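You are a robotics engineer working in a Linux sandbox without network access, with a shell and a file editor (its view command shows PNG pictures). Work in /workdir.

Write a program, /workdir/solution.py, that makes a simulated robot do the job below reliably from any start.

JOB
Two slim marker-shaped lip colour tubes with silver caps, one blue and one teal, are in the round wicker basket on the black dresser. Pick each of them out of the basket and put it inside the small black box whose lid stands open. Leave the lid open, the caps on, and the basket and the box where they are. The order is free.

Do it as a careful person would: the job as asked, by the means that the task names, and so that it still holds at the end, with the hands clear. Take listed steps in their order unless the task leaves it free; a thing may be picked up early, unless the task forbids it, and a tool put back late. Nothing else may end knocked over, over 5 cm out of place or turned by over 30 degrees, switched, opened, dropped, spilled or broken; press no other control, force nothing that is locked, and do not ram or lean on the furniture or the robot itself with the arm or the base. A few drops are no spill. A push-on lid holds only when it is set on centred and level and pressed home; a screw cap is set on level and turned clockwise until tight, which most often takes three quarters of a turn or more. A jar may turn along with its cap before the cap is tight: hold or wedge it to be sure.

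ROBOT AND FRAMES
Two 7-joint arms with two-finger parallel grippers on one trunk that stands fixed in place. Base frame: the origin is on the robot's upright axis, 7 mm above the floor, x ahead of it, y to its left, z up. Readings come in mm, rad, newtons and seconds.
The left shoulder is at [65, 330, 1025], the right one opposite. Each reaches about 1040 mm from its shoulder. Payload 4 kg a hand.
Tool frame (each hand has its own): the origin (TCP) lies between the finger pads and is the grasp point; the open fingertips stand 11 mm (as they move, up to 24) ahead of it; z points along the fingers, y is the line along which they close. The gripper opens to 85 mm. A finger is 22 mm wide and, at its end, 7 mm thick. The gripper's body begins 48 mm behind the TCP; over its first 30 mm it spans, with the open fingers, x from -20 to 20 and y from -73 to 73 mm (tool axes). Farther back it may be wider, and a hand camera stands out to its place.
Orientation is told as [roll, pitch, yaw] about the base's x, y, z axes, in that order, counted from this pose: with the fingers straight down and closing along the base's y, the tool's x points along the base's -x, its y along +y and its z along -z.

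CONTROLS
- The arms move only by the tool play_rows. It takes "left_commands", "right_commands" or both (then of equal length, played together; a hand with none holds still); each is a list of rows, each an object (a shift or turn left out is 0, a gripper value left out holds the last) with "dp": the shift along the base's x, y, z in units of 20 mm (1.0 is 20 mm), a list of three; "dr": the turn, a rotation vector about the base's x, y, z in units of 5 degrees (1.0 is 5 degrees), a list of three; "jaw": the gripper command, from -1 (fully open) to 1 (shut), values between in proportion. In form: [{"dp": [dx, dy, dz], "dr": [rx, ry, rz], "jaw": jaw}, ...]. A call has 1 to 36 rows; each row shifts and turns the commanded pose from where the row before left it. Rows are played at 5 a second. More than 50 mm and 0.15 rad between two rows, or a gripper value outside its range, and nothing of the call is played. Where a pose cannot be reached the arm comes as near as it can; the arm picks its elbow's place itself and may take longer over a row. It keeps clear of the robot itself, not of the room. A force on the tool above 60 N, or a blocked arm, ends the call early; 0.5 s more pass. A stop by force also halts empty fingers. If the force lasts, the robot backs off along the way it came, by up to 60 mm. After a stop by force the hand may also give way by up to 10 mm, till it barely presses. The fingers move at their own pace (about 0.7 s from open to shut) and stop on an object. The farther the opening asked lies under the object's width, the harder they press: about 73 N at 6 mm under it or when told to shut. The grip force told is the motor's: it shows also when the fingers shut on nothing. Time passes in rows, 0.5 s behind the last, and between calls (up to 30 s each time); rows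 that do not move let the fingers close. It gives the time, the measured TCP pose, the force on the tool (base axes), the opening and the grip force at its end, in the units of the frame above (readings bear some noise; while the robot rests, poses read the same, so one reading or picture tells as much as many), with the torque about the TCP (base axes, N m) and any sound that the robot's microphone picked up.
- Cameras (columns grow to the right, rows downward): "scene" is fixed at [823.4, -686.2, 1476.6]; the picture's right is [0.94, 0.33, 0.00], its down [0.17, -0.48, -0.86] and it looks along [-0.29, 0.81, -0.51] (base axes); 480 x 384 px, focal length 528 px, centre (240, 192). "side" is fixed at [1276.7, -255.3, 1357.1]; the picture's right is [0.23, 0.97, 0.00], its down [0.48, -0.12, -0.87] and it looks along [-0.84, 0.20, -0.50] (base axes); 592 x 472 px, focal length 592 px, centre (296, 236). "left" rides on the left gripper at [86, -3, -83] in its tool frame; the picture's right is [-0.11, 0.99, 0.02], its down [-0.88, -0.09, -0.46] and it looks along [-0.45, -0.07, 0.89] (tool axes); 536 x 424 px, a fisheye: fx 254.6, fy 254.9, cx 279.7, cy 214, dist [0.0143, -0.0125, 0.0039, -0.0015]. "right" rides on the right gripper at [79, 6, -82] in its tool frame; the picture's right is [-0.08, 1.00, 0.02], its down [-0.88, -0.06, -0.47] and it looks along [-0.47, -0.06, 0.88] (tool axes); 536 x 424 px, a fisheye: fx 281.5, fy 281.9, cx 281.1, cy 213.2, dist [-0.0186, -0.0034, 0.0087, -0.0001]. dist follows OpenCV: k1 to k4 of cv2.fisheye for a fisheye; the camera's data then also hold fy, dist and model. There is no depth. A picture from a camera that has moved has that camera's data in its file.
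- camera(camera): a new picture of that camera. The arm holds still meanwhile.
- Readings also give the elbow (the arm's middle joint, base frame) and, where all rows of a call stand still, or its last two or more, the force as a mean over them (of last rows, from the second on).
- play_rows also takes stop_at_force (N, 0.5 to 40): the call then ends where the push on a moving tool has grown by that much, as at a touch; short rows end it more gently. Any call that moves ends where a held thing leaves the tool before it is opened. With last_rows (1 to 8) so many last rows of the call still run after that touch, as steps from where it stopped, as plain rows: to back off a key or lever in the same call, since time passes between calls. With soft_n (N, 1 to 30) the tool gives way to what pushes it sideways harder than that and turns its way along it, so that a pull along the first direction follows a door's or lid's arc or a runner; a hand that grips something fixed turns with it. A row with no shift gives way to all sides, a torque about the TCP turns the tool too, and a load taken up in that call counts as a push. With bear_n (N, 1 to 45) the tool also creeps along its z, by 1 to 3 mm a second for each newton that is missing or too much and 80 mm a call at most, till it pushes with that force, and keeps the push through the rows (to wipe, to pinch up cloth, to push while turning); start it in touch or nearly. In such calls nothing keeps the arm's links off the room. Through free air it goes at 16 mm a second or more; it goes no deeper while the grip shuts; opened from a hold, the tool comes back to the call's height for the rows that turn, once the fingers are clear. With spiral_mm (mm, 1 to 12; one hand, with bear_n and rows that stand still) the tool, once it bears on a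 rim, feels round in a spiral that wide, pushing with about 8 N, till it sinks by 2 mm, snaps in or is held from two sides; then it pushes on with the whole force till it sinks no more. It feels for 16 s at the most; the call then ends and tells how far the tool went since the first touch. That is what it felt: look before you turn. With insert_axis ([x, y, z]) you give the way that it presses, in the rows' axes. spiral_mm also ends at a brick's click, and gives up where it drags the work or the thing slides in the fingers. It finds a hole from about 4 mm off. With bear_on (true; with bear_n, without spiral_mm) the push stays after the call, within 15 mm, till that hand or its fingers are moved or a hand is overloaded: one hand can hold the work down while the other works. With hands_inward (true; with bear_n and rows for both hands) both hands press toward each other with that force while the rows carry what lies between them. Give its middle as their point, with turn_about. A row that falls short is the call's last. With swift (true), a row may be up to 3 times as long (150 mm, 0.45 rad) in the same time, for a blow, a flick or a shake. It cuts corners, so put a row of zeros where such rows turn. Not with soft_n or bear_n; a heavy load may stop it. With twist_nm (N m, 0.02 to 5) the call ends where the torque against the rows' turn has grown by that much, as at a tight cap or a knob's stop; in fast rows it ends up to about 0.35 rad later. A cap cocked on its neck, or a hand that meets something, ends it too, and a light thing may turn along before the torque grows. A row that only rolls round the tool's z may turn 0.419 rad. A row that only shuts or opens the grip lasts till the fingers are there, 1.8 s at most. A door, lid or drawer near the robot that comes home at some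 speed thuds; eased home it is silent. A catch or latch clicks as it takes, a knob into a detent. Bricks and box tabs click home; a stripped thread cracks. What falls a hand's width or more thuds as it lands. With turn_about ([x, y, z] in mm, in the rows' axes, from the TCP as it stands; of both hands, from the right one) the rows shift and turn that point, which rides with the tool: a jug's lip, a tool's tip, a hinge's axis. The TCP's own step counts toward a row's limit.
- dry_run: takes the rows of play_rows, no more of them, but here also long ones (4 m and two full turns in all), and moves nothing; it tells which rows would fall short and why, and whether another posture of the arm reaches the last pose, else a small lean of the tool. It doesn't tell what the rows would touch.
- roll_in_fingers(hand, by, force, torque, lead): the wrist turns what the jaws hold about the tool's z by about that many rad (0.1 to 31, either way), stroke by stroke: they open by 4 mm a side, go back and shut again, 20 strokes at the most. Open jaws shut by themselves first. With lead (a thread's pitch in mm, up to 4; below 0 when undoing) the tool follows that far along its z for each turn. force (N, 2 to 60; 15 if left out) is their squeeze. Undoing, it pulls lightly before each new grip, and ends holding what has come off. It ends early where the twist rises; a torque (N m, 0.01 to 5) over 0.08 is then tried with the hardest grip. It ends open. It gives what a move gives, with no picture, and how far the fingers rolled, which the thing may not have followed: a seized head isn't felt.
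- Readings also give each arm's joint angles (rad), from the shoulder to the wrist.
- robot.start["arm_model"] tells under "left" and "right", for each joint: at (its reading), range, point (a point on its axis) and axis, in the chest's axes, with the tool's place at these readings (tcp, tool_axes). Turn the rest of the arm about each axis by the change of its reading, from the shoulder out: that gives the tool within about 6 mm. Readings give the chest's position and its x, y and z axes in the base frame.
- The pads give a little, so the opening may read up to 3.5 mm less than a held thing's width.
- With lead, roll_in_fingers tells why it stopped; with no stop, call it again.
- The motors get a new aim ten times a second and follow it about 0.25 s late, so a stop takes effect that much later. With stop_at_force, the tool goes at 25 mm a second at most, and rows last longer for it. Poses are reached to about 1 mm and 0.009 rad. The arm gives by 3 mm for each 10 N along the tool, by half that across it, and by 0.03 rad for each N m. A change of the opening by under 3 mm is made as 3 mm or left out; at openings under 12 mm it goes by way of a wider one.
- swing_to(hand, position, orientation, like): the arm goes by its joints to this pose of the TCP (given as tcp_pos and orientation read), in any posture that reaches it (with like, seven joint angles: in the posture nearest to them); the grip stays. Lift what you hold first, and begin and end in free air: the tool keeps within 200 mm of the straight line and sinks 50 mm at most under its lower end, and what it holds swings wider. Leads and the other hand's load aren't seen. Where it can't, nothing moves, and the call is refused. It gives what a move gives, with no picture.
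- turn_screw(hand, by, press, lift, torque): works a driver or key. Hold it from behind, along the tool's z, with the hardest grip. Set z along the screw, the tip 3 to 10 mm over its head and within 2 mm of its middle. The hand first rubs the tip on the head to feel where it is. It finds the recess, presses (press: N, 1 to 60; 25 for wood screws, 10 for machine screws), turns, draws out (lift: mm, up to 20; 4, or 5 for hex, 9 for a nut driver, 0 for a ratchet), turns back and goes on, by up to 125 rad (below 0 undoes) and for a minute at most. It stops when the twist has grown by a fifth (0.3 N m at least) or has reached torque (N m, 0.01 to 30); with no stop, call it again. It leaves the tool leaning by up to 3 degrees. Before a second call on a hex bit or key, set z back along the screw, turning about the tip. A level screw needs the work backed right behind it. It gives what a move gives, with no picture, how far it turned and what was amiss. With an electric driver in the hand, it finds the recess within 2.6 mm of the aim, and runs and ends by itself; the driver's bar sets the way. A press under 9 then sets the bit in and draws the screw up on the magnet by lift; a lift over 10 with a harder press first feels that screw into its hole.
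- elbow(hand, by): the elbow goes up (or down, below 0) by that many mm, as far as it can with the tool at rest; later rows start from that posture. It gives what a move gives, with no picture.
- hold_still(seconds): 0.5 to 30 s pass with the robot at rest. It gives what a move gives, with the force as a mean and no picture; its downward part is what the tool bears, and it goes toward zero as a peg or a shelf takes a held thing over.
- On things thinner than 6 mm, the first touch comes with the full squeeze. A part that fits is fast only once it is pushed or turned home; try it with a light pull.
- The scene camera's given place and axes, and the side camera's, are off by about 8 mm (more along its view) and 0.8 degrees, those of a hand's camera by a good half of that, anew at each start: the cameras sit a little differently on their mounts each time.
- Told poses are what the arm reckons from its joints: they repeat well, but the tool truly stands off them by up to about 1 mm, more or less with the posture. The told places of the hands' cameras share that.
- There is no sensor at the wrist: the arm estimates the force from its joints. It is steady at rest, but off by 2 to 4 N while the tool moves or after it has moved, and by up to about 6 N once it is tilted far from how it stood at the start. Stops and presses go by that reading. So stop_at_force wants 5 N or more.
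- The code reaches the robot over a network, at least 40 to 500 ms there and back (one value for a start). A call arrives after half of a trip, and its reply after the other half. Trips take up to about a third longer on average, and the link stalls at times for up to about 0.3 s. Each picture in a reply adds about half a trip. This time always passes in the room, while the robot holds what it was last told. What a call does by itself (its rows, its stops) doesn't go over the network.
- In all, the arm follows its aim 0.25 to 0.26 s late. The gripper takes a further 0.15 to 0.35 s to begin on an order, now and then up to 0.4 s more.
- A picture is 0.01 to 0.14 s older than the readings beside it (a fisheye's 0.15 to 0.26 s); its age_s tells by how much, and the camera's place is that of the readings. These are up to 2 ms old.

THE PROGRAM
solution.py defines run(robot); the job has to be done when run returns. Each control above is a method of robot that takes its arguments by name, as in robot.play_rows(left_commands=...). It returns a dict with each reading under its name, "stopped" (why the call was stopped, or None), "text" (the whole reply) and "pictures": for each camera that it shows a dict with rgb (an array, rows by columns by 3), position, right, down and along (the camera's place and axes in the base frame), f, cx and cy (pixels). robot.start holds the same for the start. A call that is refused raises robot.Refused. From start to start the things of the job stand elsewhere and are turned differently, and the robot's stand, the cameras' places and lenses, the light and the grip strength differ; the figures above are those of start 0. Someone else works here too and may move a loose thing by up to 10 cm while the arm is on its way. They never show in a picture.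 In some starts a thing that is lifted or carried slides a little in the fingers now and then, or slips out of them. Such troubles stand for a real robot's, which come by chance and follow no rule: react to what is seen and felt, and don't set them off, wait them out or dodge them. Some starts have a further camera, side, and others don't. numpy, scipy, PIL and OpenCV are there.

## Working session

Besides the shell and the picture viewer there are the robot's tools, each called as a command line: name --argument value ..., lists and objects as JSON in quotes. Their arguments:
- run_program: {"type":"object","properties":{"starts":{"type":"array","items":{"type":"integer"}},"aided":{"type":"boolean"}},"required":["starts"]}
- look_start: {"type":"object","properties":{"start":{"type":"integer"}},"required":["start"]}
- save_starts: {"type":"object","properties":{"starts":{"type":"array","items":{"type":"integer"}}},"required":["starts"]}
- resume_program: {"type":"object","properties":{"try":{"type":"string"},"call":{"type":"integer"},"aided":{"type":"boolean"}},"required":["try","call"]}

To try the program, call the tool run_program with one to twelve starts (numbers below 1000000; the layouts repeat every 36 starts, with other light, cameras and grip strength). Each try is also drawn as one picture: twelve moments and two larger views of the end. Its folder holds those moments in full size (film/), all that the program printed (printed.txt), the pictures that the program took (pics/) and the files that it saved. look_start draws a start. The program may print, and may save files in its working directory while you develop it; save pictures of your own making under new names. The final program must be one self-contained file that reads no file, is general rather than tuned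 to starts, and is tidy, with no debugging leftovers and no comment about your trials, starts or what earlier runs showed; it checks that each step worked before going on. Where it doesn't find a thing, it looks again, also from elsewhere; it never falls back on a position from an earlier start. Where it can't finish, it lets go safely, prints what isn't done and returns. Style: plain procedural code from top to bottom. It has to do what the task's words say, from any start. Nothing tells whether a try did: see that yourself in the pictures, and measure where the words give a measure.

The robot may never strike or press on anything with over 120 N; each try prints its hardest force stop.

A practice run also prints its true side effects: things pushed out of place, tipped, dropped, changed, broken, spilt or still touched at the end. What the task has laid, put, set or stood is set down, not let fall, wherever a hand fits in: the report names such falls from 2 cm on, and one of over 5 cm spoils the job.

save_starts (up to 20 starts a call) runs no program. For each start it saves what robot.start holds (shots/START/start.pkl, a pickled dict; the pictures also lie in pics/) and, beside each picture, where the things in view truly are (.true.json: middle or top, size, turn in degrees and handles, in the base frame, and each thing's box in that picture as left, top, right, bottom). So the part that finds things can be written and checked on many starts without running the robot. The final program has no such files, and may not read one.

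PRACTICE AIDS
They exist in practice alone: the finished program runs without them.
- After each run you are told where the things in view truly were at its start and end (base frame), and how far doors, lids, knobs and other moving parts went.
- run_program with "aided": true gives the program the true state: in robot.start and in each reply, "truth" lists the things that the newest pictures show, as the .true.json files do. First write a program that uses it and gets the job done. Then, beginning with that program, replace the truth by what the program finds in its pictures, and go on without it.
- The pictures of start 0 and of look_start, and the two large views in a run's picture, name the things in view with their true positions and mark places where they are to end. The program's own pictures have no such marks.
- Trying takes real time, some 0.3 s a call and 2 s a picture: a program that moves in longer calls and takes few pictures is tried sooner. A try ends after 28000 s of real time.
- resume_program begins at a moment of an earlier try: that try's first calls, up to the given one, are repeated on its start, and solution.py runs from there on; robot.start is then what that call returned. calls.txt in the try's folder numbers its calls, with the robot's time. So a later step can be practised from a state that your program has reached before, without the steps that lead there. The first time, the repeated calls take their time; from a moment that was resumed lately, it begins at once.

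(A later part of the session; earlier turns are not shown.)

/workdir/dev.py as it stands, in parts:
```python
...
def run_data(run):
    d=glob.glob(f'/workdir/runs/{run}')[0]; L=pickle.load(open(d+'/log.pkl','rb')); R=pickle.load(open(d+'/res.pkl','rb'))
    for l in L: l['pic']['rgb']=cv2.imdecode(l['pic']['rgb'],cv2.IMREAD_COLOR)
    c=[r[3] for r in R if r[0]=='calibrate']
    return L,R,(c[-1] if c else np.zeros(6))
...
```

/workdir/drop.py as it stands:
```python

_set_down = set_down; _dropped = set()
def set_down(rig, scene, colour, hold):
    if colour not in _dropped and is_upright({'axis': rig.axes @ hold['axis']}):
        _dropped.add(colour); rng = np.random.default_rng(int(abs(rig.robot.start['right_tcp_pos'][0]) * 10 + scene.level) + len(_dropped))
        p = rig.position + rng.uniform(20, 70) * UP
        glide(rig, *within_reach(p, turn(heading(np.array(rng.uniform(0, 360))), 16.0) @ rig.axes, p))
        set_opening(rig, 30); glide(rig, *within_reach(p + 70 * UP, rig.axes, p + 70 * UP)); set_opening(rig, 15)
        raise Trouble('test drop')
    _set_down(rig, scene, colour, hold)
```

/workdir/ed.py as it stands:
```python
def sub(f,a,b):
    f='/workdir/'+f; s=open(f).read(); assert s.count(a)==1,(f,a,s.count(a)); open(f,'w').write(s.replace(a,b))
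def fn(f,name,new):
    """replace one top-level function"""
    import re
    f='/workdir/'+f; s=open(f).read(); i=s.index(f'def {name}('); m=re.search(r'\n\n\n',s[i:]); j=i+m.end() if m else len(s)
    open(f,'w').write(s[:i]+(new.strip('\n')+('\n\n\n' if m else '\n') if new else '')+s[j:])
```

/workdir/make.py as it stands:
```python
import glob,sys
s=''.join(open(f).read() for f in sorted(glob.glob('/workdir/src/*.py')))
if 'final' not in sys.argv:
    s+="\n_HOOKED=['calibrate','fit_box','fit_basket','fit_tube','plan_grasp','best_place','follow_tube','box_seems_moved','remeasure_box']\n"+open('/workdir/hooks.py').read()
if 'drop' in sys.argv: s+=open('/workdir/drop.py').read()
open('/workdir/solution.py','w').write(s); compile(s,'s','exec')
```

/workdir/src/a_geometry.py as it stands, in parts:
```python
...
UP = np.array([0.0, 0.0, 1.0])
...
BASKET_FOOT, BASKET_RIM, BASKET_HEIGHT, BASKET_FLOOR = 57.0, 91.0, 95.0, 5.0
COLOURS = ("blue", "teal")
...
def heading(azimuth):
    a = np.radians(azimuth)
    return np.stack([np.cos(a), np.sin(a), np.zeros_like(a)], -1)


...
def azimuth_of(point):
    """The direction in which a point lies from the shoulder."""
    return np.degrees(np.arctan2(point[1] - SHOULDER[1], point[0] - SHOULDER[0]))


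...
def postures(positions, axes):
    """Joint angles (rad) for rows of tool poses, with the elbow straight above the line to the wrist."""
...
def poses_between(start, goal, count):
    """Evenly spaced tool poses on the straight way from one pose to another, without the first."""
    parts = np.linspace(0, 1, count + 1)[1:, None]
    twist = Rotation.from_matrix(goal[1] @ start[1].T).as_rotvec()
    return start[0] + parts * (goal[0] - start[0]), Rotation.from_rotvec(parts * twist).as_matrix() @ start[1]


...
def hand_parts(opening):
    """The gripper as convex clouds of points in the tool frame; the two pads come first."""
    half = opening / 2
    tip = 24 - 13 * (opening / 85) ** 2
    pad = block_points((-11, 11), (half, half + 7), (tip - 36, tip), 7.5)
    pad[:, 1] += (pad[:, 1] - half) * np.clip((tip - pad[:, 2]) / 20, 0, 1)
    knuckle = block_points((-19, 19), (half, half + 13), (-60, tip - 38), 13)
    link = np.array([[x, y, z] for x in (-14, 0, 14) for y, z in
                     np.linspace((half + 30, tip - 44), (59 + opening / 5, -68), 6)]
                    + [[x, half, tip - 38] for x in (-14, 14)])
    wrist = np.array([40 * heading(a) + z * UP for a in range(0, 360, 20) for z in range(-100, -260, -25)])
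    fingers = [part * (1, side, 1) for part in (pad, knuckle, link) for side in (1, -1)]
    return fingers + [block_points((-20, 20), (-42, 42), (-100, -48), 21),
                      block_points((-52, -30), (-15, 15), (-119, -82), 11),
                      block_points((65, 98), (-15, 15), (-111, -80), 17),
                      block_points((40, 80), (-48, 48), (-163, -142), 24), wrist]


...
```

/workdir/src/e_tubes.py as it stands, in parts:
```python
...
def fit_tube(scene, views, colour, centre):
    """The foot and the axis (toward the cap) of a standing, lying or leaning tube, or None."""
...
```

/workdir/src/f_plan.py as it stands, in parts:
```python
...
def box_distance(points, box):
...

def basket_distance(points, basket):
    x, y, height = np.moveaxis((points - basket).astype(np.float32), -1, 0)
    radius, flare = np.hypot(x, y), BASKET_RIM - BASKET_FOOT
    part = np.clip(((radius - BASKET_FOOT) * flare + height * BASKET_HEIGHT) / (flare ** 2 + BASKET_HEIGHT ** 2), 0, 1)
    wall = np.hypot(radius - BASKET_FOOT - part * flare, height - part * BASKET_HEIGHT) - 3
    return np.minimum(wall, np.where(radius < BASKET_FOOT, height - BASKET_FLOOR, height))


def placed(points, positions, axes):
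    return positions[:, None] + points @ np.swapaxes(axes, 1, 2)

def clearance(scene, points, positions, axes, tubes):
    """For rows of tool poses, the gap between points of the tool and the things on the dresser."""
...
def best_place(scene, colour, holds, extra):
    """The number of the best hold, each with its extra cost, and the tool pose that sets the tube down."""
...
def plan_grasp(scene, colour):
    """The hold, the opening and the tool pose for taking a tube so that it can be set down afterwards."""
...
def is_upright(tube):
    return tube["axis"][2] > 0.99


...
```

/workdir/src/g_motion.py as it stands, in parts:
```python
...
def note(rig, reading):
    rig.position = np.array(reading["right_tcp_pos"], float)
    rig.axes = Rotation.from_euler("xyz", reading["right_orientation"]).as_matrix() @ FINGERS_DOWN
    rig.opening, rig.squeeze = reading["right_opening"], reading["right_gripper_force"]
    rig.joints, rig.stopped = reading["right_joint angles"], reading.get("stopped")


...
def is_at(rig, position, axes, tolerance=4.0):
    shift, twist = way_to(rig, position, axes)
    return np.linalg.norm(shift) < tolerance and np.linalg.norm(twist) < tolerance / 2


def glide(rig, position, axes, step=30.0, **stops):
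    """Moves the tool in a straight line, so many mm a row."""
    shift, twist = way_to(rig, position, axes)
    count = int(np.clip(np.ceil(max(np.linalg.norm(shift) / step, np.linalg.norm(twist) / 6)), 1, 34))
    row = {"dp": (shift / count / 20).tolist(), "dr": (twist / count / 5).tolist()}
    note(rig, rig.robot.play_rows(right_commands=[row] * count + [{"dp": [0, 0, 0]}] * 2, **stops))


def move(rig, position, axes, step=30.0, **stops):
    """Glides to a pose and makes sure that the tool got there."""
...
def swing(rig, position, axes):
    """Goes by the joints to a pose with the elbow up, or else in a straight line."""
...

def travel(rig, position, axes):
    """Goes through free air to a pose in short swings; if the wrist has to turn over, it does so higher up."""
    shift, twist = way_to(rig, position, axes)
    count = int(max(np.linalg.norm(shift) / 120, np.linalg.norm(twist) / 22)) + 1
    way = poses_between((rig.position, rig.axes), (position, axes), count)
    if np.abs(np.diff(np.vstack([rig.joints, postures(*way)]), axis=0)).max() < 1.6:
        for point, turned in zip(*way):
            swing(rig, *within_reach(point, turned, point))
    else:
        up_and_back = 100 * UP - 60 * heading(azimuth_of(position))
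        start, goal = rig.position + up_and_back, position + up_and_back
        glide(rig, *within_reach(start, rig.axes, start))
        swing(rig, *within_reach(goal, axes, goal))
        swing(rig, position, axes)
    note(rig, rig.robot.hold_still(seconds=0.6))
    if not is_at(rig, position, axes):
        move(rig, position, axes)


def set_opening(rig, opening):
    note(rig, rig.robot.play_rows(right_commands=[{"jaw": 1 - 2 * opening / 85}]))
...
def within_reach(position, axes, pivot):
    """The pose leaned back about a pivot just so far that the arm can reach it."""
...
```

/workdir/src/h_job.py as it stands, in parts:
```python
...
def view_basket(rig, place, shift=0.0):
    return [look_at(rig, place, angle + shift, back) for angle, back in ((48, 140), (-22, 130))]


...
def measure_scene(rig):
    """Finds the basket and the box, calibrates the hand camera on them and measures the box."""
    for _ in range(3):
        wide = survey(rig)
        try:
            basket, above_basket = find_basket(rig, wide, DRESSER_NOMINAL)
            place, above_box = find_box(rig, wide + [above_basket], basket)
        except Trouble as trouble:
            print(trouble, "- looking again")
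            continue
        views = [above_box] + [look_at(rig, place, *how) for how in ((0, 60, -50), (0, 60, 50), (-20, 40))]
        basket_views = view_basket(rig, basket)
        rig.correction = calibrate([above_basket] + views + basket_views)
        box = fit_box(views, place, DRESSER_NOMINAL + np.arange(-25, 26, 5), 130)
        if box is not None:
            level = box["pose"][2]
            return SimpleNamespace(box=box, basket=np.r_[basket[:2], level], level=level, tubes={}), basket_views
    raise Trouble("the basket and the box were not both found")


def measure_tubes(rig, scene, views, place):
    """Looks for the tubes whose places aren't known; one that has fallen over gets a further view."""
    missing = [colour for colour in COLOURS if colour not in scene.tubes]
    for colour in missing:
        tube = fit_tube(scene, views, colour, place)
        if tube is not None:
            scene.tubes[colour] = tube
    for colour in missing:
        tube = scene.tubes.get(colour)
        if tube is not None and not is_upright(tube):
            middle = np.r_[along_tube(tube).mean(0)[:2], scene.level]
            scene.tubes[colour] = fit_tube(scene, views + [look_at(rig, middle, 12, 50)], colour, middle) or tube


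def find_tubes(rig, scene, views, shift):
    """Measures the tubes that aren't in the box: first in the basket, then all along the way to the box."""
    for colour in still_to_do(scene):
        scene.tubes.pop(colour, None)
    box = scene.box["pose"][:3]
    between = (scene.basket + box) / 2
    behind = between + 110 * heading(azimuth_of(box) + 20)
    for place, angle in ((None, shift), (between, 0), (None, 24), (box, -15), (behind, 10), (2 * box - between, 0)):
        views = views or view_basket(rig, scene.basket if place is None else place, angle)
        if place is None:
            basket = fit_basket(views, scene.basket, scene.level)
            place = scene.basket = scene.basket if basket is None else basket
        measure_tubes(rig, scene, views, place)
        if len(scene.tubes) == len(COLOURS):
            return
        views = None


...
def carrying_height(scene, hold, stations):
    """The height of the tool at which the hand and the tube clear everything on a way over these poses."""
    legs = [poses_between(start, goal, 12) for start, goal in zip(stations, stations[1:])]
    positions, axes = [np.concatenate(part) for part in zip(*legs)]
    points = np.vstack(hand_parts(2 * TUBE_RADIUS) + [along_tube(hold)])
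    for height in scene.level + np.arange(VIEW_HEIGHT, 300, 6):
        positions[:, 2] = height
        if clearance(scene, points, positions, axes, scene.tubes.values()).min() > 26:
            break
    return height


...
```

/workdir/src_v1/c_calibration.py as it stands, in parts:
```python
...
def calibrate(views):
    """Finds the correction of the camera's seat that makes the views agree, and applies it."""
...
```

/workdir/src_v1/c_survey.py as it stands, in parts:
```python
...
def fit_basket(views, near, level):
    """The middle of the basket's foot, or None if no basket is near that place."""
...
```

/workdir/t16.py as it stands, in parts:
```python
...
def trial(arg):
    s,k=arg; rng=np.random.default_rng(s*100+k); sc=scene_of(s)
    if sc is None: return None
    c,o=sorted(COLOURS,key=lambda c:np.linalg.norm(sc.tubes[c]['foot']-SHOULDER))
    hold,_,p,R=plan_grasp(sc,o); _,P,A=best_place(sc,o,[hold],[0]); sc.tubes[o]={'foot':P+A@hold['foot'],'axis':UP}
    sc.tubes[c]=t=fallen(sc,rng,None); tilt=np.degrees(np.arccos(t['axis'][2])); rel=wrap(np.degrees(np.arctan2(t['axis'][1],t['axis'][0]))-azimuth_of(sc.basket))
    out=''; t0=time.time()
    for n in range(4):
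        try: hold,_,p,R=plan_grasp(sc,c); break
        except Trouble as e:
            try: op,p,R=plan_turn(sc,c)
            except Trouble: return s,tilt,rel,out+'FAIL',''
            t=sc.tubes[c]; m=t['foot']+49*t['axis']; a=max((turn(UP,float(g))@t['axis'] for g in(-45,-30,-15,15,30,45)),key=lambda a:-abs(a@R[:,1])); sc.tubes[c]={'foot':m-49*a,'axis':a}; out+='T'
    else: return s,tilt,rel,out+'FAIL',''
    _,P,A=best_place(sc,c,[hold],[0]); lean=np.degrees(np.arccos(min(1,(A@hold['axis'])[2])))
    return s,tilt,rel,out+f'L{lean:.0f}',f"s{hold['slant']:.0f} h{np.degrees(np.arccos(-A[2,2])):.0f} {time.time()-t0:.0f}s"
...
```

```bash
cd /workdir && python3 - <<'E'
from ed import *
sub('src/a_geometry.py','''    wrist = np.array([40 * heading(a) + z * UP for a in range(0, 360, 20) for z in range(-100, -260, -25)])
''','''    wrist = np.array([np.interp(back, (100, 140, 230, 280, 340, 385), (40, 45, 45, 70, 70, 25)) * heading(a) - back * UP
                      for a in range(0, 360, 20) for back in range(100, 390, 22)])
''')
fn('src/f_plan.py','basket_distance','''
def basket_distance(points, basket):
    """The distance to the dresser and to the basket, which counts as solid below its flaring wall."""
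    x, y, height = np.moveaxis((points - basket).astype(np.float32), -1, 0)
    radius, flare = np.hypot(x, y), BASKET_RIM - BASKET_FOOT
    inward = (flare * height - BASKET_HEIGHT * (radius - BASKET_FOOT)) / np.hypot(flare, BASKET_HEIGHT)
    to_rim = np.hypot(radius - BASKET_RIM, height - BASKET_HEIGHT)
    wall = np.where(height > BASKET_HEIGHT, to_rim, np.maximum(inward, radius - BASKET_RIM)) - 4
    return np.minimum(wall, np.where(radius < BASKET_RIM, height - BASKET_FLOOR, height))
''')
J='src/h_job.py'
sub(J,'((48, 140), (-22, 130))','((48, 140), (12, 45), (-22, 130))')
sub(J,'fit_basket(views, scene.basket, scene.level)','fit_basket(views[1:2], scene.basket, scene.level)')
sub(J,'calibrate([above_basket] + views + basket_views)','calibrate(views + basket_views)')
fn(J,'measure_tubes','''
def measure_tubes(scene, views, place):
    """Looks for the tubes whose places aren't known; a fallen one is fitted again with the other as an obstacle."""
    missing = [colour for colour in COLOURS if colour not in scene.tubes]
    for colour in missing:
        tube = fit_tube(scene, views, colour, place)
        if tube is not None:
            scene.tubes[colour] = tube
    for colour in missing:
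        if colour in scene.tubes and not is_upright(scene.tubes[colour]):
            scene.tubes[colour] = fit_tube(scene, views, colour, place) or scene.tubes[colour]
''')
s=open(J).read().replace('measure_tubes(rig, scene,','measure_tubes(scene,'); open(J,'w').write(s)
fn('src/g_motion.py','travel','''
def travel(rig, position, axes):
    """Goes through free air to a pose in short swings; if the wrist has to turn over, it does so higher up."""
    way = [within_reach(point, turned, point)
           for point, turned in zip(*poses_between((rig.position, rig.axes), (position, axes), 40))]
    steps = np.abs(np.diff(np.vstack([rig.joints, postures(*map(np.array, zip(*way)))]), axis=0)).max(1)
    if steps.max() < 1.6:
        progress = np.cumsum(steps + np.linalg.norm(position - rig.position) / len(way) / 400)
        for mark in np.linspace(0, progress[-1], int(progress[-1] / 0.9) + 2)[1:]:
            swing(rig, *way[np.abs(progress - mark).argmin()])
    else:
        up_and_back = 100 * UP - 60 * heading(azimuth_of(position))
        start, goal = rig.position + up_and_back, position + up_and_back
        glide(rig, *within_reach(start, rig.axes, start))
        swing(rig, *within_reach(goal, axes, goal))
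        swing(rig, position, axes)
    note(rig, rig.robot.hold_still(seconds=0.6))
    if not is_at(rig, position, axes):
        move(rig, position, axes)
''')
E
cat > t27.py <<'E'
from dev import *
L,R,c=run_data('008_start113'); box={'pose':np.array([832,-8,868,52.]),'lid':102.6}
for k,l in enumerate(L):
    p,A=l['pose']
    if p[2]<1000 and p[0]>780: print(k,l['n'],np.round([box_distance(p+part@A.T,box).min() for part in hand_parts(29.)]))
E
python3 t27.py; export OMP_NUM_THREADS=1; python3 t10.py 0 3 23 25 26 28 33; time python3 t16.py | head -5
```

```text
27 118 [15. 21. 29. 29. 33. 17. 30. 52. 78. 89. 58.]
39 180 [ 16.  19.  21.  18.  25.  14.  29.  75.  72. 106.  75.]
0 | sl36 d33 pick az-10 gap8 place [-24.  -0.] az6 gap15 st693 t1.5 | sl27 d33 pick az-18 gap20 place [ 24. -16.] az1 gap14 st695 t0.5
3 | sl57 d19 pick az17 gap9 place [ -0. -16.] az43 gap14 st725 t1.4 | sl51 d26 pick az-10 gap13 place [-30. -16.] az38 gap12 st702 t0.7
23 | sl60 d19 pick az16 gap8 place [  0. -22.] az43 gap10 st723 t1.3 | sl51 d26 pick az-17 gap12 place [-30. -16.] az44 gap12 st728 t0.7
25 | sl33 d19 pick az-9 gap9 place [-24. -16.] az7 gap6 st728 t1.5 | sl30 d19 pick az0 gap26 place [ 24. -16.] az4 gap11 st726 t0.7
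26 | sl54 d19 pick az1 gap11 place [-24. -16.] az-42 gap17 st721 t1.5 | sl45 d33 pick az39 gap15 place [ 24. -16.] az-38 gap14 st695 t0.5
28 | sl24 d26 pick az-46 gap15 place [24. -0.] az-8 gap13 st722 t2.3 | sl27 d26 pick az-6 gap24 place [-24.   0.] az-10 gap10 st698 t1.0
33 | sl30 d19 pick az6 gap10 place [-24. -16.] az2 gap11 st728 t1.8 | sl27 d26 pick az-3 gap24 place [24. -0.] az10 gap9 st723 t0.8multiprocessing.pool.RemoteTraceback: 
"""
Traceback (most recent call last):
  File "/workdir/t16.py", line 27, in trial
    try: hold,_,p,R=plan_grasp(sc,c); break
                    ~~~~~~~~~~^^^^^^
  File "<string>", line 738, in plan_grasp
  File "<string>", line 724, in best_place
dev.Trouble: the hand finds no way to bring the blue tube into the box

During handling of the above exception, another exception occurred:

Traceback (most recent call last):
  File "/workdir/t16.py", line 29, in trial
    try: op,p,R=plan_turn(sc,c)
                ^^^^^^^^^
NameError: name 'plan_turn' is not defined
"""

The above exception was the direct cause of the following exception:

Traceback (most recent call last):
  File "/workdir/t16.py", line 37, in <module>
    r=[x for x in mp.Pool(2).map(trial,[(s,k) for s in range(36) for k in range(1 if s in B else 4)],1) if x]
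                  ~~~~~~~~~~~~~~^^^^^^^^^^^^^^^^^^^^^^^^^^^^^^^^^^^^^^^^^^^^^^^^^^^^^^^^^^^^^^^^^^^^^^^
NameError: name 'plan_turn' is not defined

real	2m37.471s
user	4m34.644s
sys	0m35.344s
```

```bash
cd /workdir && python3 - <<'E'
from ed import *
sub('src/h_job.py','scene.tubes.values()).min() > 26','scene.tubes.values()).min() > 36')
sub('src/g_motion.py','progress[-1] / 0.9','progress[-1] / 0.8')
s=open('t16.py').read(); i=s.index("    for n in range(4):"); j=s.index("    _,P,A=best_place(sc,c,[hold],[0]); lean")
s=s[:i]+'''    try: hold,op,p,R=plan_grasp(sc,c)
    except Trouble: return s,tilt,rel,'FAIL',''
    g=clearance(sc,np.vstack(hand_parts(op)[2:]),p[None],R[None],[])[0]; out='tight' if g<1.5 else ''
'''+s[j:]
open('t16.py','w').write(s)
E
python3 make.py drop; OMP_NUM_THREADS=1 python3 t16.py | head -5
```

```text
A lying {'L25': 22, 'FAIL': 11, 'L40': 4, 'L0': 16, 'tightL25': 5, 'tightL40': 1, 'tightL0': 1}
A lean {'tightL0': 2, 'FAIL': 7, 'L0': 22, 'L25': 1}
B lying {'L0': 3, 'L25': 3}
B lean {'L0': 3}
[(0, 90, -113, 'FAIL'), (1, 63, 88, 'FAIL'), (3, 90, -51, 'FAIL'), (3, 30, 144, 'FAIL'), (3, 90, -93, 'FAIL'), (13, 25, -123, 'FAIL'), (13, 90, -155, 'FAIL'), (17, 90, -111, 'FAIL'), (17, 43, 104, 'FAIL'), (22, 90, 129, 'FAIL'), (23, 34, -178, 'FAIL'), (23, 56, 82, 'FAIL'), (25, 90, 128, 'FAIL'), (25, 90, 82, 'FAIL'), (31, 90, -73, 'FAIL'), (33, 48, -28, 'FAIL'), (33, 90, -32, 'FAIL'), (33, 90, 174, 'FAIL')]
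```

run_program --starts '[109,111,112,115]' --aided true

```text
start 109: the program ran to its end; ended at 216 s after 120 calls; force stops 0; side effects: none; picture: runs/009_start109/film.png
truly, at the start (base frame, mm): lip gloss middle [649.0, 220.0, 905.0], turned -40.0 degrees; bangle box top [846.0, 31.0, 868.0], turned -117.0 degrees; lip gloss middle [688.0, 188.0, 905.0], turned -40.0 degrees; pedestal fan head middle [507.0, 426.0, 1171.0], turned to 0.2 degrees (shut 0.0, open -22.0); pedestal fan blades middle [507.0, 432.0, 1172.0], turned to -0.0 degrees (shut 0.0, open 360.0); lip gloss cap middle [649.0, 220.0, 949.0], turned -40.0 degrees; pedestal fan neck middle [491.0, 561.0, 1053.0], turned to 0.0 degrees (shut 0.0, open -75.0); lip gloss cap middle [688.0, 188.0, 949.0], turned -40.0 degrees; wicker basket middle [669.0, 204.0, 912.0], turned -40.0 degrees; pedestal fan speed switch middle [469.0, 527.0, 884.0], slid to 0.0 (shut 0.0, open 60.0)
truly, at the end (base frame, mm): lip gloss middle [647.0, 243.0, 905.0], turned -33.0 degrees; bangle box top [846.0, 31.0, 868.0], turned -117.0 degrees; lip gloss middle [643.0, 211.0, 878.0], turned 136.0 degrees; lip gloss cap middle [647.0, 243.0, 949.0], turned -33.0 degrees; wicker basket middle [670.0, 204.0, 912.0], turned -40.0 degrees; make-up pouch middle [847.0, 206.0, 939.0]; lip gloss cap middle [673.0, 243.0, 878.0], turned 136.0 degrees; bangle box middle [846.0, 31.0, 891.0], turned -117.0 degrees; bangle box lid middle [906.0, 0.0, 961.0], turned to 98.6 degrees (shut 0.0, open 110.0); face wash tube middle [968.0, 162.0, 957.0], turned -26.0 degrees; talc bottle cap middle [1009.0, 68.0, 985.0], turned -45.0 degrees; hair serum bottle cap middle [990.0, 231.0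, 1036.0], turned -41.0 degrees; face wash tube cap middle [968.0, 162.0, 874.0], turned -26.0 degrees; pedestal fan head middle [507.0, 426.0, 1171.0], turned to 0.2 degrees (shut 0.0, open -22.0); talc bottle middle [1009.0, 68.0, 925.0], turned -45.0 degrees; hair serum bottle middle [990.0, 231.0, 950.0], turned -41.0 degrees
truly, parts that move: pedestal fan head turns from 0 (shut) to -22 (open) degrees: 0.2 at the start, 0.2 to 0.2 on the way, 0.2 at the end; pedestal fan blades turns from 0 (shut) to 360 (open) degrees: -0 at the start, -0 to -0 on the way, -0 at the end; pedestal fan neck turns from 0 (shut) to -75 (open) degrees: 0 at the start, 0 to 0 on the way, 0 at the end; pedestal fan speed switch slides from 0 (shut) to 60 (open) mm: 0 at the start, 0 to 0 on the way, 0 at the end; bangle box lid turns from 0 (shut) to 110 (open) degrees: 98.6 at the start, 98.6 to 98.6 on the way, 98.6 at the end; body mist pump slides from 0 (shut) to 5 (open) mm: -0 at the start, -0 to -0 on the way, -0 at the end
Moving the blue tube failed: test drop
Moving the teal tube failed: test drop
the arm fell short of its aim
Not done: the blue tube was not seen inside the box.
Not done: the teal tube was not seen inside the box.

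start 111: the program ran to its end; ended at 246 s after 125 calls; force stops 0; side effects: none; picture: runs/009_start111/film.png
truly, at the start (base frame, mm): lip gloss middle [703.0, 166.0, 902.0], turned -39.0 degrees; bangle box top [905.0, -70.0, 865.0], turned 58.0 degrees; lip gloss middle [742.0, 135.0, 902.0], turned -39.0 degrees; pedestal fan head middle [562.0, 385.0, 1168.0], turned to 0.2 degrees (shut 0.0, open -22.0); pedestal fan blades middle [562.0, 391.0, 1170.0], turned to -0.0 degrees (shut 0.0, open 360.0); pedestal fan neck middle [556.0, 521.0, 1051.0], turned to 0.0 degrees (shut 0.0, open -75.0); pedestal fan swing knob middle [570.0, 546.0, 1275.0], slid to -0.0 (shut 0.0, open 12.0)
truly, at the end (base frame, mm): lip gloss middle [712.0, 172.0, 876.0], turned 0.0 degrees; bangle box top [905.0, -70.0, 865.0], turned 58.0 degrees; lip gloss middle [759.0, 131.0, 902.0], turned -31.0 degrees; lip gloss cap middle [759.0, 131.0, 947.0], turned -31.0 degrees; bangle box lid middle [847.0, -34.0, 958.0], turned to 99.8 degrees (shut 0.0, open 110.0); wicker basket middle [722.0, 150.0, 909.0], turned -38.0 degrees; lip gloss cap middle [711.0, 127.0, 876.0], turned 0.0 degrees; make-up pouch middle [922.0, 115.0, 937.0]; bangle box middle [905.0, -70.0, 889.0], turned 58.0 degrees; face wash tube middle [1011.0, 81.0, 954.0], turned -36.0 degrees; talc bottle cap middle [1035.0, -10.0, 982.0], turned -50.0 degrees; hair serum bottle cap middle [1030.0, 149.0, 1033.0], turned -59.0 degrees; hair serum bottle middle [1030.0, 149.0, 948.0], turned -59.0 degrees; talc bottle middle [1035.0, -10.0, 923.0], turned -50.0 degrees; face wash tube cap middle [1011.0, 81.0, 872.0], turned -36.0 degrees; body mist bottle middle [975.0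, 297.0, 1067.0], turned -44.0 degrees
truly, parts that move: pedestal fan head turns from 0 (shut) to -22 (open) degrees: 0.2 at the start, 0.2 to 0.2 on the way, 0.2 at the end; pedestal fan blades turns from 0 (shut) to 360 (open) degrees: -0 at the start, -0 to -0 on the way, -0 at the end; pedestal fan neck turns from 0 (shut) to -75 (open) degrees: 0 at the start, 0 to 0 on the way, 0 at the end; pedestal fan swing knob slides from 0 (shut) to 12 (open) mm: -0 at the start, -0 to -0 on the way, -0 at the end; bangle box lid turns from 0 (shut) to 110 (open) degrees: 99.8 at the start, 99.8 to 99.8 on the way, 99.8 at the end; body mist pump slides from 0 (shut) to 5 (open) mm: -0 at the start, -0 to -0 on the way, -0 at the end; pedestal fan speed switch slides from 0 (shut) to 60 (open) mm: 0 at the start, 0 to 0 on the way, 0 at the end
Moving the blue tube failed: test drop
Moving the teal tube failed: test drop
the arm fell short of its aim
Not done: the blue tube was not seen inside the box.
Not done: the teal tube was not seen inside the box.

start 112: the program ran to its end; ended at 382 s after 211 calls; force stops 0; side effects: none; picture: runs/009_start112/film.png
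truly, at the start (base frame, mm): lip gloss middle [518.0, -375.0, 902.0], turned -80.0 degrees; bangle box top [527.0, -602.0, 865.0], turned -39.0 degrees; lip gloss middle [527.0, -424.0, 902.0], turned -80.0 degrees; lip gloss cap middle [518.0, -375.0, 946.0], turned -80.0 degrees; lip gloss cap middle [527.0, -424.0, 946.0], turned -80.0 degrees; wicker basket middle [523.0, -400.0, 909.0], turned -80.0 degrees; bangle box lid middle [572.0, -545.0, 954.0], turned to 107.3 degrees (shut 0.0, open 110.0); bangle box middle [527.0, -602.0, 888.0], turned -39.0 degrees; pedestal fan head middle [577.0, -92.0, 1168.0], turned to 0.2 degrees (shut 0.0, open -22.0); pedestal fan blades middle [582.0, -88.0, 1169.0], turned to -0.0 degrees (shut 0.0, open 360.0); face wash tube middle [668.0, -595.0, 954.0], turned -95.0 degrees; make-up pouch middle [720.0, -461.0, 936.0]; hair serum bottle cap middle [742.0, -578.0, 1033.0], turned -111.0 degrees; talc bottle cap middle [638.0, -706.0, 982.0], turned -94.0 degrees; pedestal fan neck middle [668.0, 10.0, 1050.0], turned to 0.0 degrees (shut 0.0, open -75.0)
truly, at the end (base frame, mm): lip gloss middle [545.0, -618.0, 901.0], turned -137.0 degrees; bangle box top [527.0, -602.0, 865.0], turned -39.0 degrees; lip gloss middle [508.0, -587.0, 901.0], turned -93.0 degrees; lip gloss cap middle [508.0, -587.0, 945.0], turned -93.0 degrees; lip gloss cap middle [545.0, -618.0, 945.0], turned -137.0 degrees; bangle box lid middle [573.0, -545.0, 953.0], turned to 107.4 degrees (shut 0.0, open 110.0); bangle box middle [527.0, -602.0, 888.0], turned -39.0 degrees; talc bottle cap middle [638.0, -706.0, 982.0], turned -94.0 degrees; face wash tube middle [668.0, -595.0, 954.0], turned -95.0 degrees; talc bottle middle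 [638.0, -706.0, 922.0], turned -94.0 degrees; wicker basket middle [523.0, -400.0, 909.0], turned -80.0 degrees; cold cream jar lid middle [573.0, -813.0, 914.0], turned -82.0 degrees; hair serum bottle cap middle [742.0, -578.0, 1033.0], turned -111.0 degrees; face wash tube cap middle [668.0, -595.0, 871.0], turned -95.0 degrees; cold cream jar middle [573.0, -813.0, 889.0], turned -82.0 degrees; body lotion bottle cap middle [737.0, -679.0, 974.0], turned -91.0 degrees
truly, parts that move: bangle box lid turns from 0 (shut) to 110 (open) degrees: 107.3 at the start, 107.3 to 107.4 on the way, 107.4 at the end; pedestal fan head turns from 0 (shut) to -22 (open) degrees: 0.2 at the start, 0.2 to 0.2 on the way, 0.2 at the end; pedestal fan blades turns from 0 (shut) to 360 (open) degrees: -0 at the start, -0 to -0 on the way, -0 at the end; pedestal fan neck turns from 0 (shut) to -75 (open) degrees: 0 at the start, 0 to 0 on the way, 0 at the end; body mist pump slides from 0 (shut) to 5 (open) mm: -0 at the start, -0 to -0 on the way, -0 at the end
Moving the blue tube failed: test drop
Moving the teal tube failed: test drop
Done: both tubes are inside the box.

start 115: the program ran to its end; ended at 415 s after 213 calls; force stops 0; side effects: none; picture: runs/009_start115/film.png
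truly, at the start (base frame, mm): lip gloss middle [640.0, 128.0, 911.0], turned -45.0 degrees; bangle box top [872.0, -93.0, 874.0], turned 2.0 degrees; lip gloss middle [676.0, 93.0, 911.0], turned -45.0 degrees; pedestal fan head middle [506.0, 376.0, 1177.0], turned to 0.2 degrees (shut 0.0, open -22.0); pedestal fan blades middle [506.0, 382.0, 1178.0], turned to -0.0 degrees (shut 0.0, open 360.0); lip gloss cap middle [676.0, 93.0, 955.0], turned -45.0 degrees; lip gloss cap middle [640.0, 128.0, 955.0], turned -45.0 degrees; wicker basket middle [658.0, 110.0, 918.0], turned -45.0 degrees; pedestal fan neck middle [504.0, 512.0, 1060.0], turned to 0.0 degrees (shut 0.0, open -75.0)
truly, at the end (base frame, mm): lip gloss middle [897.0, -91.0, 910.0], turned -47.0 degrees; bangle box top [872.0, -93.0, 874.0], turned 2.0 degrees; lip gloss middle [848.0, -93.0, 910.0], turned -75.0 degrees; lip gloss cap middle [848.0, -93.0, 954.0], turned -75.0 degrees; lip gloss cap middle [897.0, -91.0, 954.0], turned -47.0 degrees; bangle box lid middle [869.0, -18.0, 961.0], turned to 110.0 degrees (shut 0.0, open 110.0); talc bottle cap middle [966.0, -34.0, 991.0], turned -52.0 degrees; bangle box middle [872.0, -93.0, 897.0], turned 2.0 degrees; cold cream jar lid middle [991.0, -157.0, 923.0], turned -40.0 degrees; talc bottle middle [966.0, -34.0, 931.0], turned -52.0 degrees; face wash tube middle [926.0, 32.0, 963.0], turned 3.0 degrees; cold cream jar middle [991.0, -157.0, 898.0], turned -40.0 degrees; perfume bottle cap middle [1058.0, -54.0, 990.0], turned -44.0 degrees; lashes box middle [981.0, -259.0, 900.0], turned -27.0 degrees; hair serum bottle cap middle [908.0, 116.0, 1042.0], turned -83.0 degrees; perfume bottle cap middle [1086.0, -103.0, 986.0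], turned -42.0 degrees
truly, parts that move: pedestal fan head turns from 0 (shut) to -22 (open) degrees: 0.2 at the start, 0.2 to 0.2 on the way, 0.2 at the end; pedestal fan blades turns from 0 (shut) to 360 (open) degrees: -0 at the start, -0 to -0 on the way, -0 at the end; pedestal fan neck turns from 0 (shut) to -75 (open) degrees: 0 at the start, 0 to 0 on the way, 0 at the end; pedestal fan swing knob slides from 0 (shut) to 12 (open) mm: -0 at the start, -0 to -0 on the way, -0 at the end; bangle box lid turns from 0 (shut) to 110 (open) degrees: 110 at the start, 110 to 110 on the way, 110 at the end; body mist pump slides from 0 (shut) to 5 (open) mm: -0 at the start, -0 to -0 on the way, -0 at the end
Moving the blue tube failed: test drop
Moving the teal tube failed: test drop
Done: both tubes are inside the box.
```

```bash
cd /workdir && ls && wc -l src/*.py && cat make.py
```

```text
cal005.pkl
clear.py
clear2.py
collect.py
dev.py
drop.py
ed.py
exp1.py
hooks.py
kin.py
lg.sh
make.py
mont.py
pics
plan_with_turn.txt
rep.py
runs
sheet.py
shots
solution.py
src
src_v1
start0
summ.py
t1.py
t10.py
t11.py
t12.py
t13.py
t14.py
t15.py
t16.py
t17.py
t18.py
t19.py
t2.py
t20.py
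t21.py
t22.py
t23.py
t24.py
t25.py
t26.py
t27.py
t3.py
t4.py
t5.py
t6.py
t7.py
t8.py
t9.py
vis.py
  136 src/a_geometry.py
   99 src/b_pictures.py
   55 src/c_calibration.py
   55 src/c_survey.py
  100 src/d_box.py
  115 src/e_tubes.py
  200 src/f_plan.py
  105 src/g_motion.py
  318 src/h_job.py
 1183 total
import glob,sys
s=''.join(open(f).read() for f in sorted(glob.glob('/workdir/src/*.py')))
if 'final' not in sys.argv:
    s+="\n_HOOKED=['calibrate','fit_box','fit_basket','fit_tube','plan_grasp','best_place','follow_tube','box_seems_moved','remeasure_box']\n"+open('/workdir/hooks.py').read()
if 'drop' in sys.argv: s+=open('/workdir/drop.py').read()
open('/workdir/solution.py','w').write(s); compile(s,'s','exec')
```

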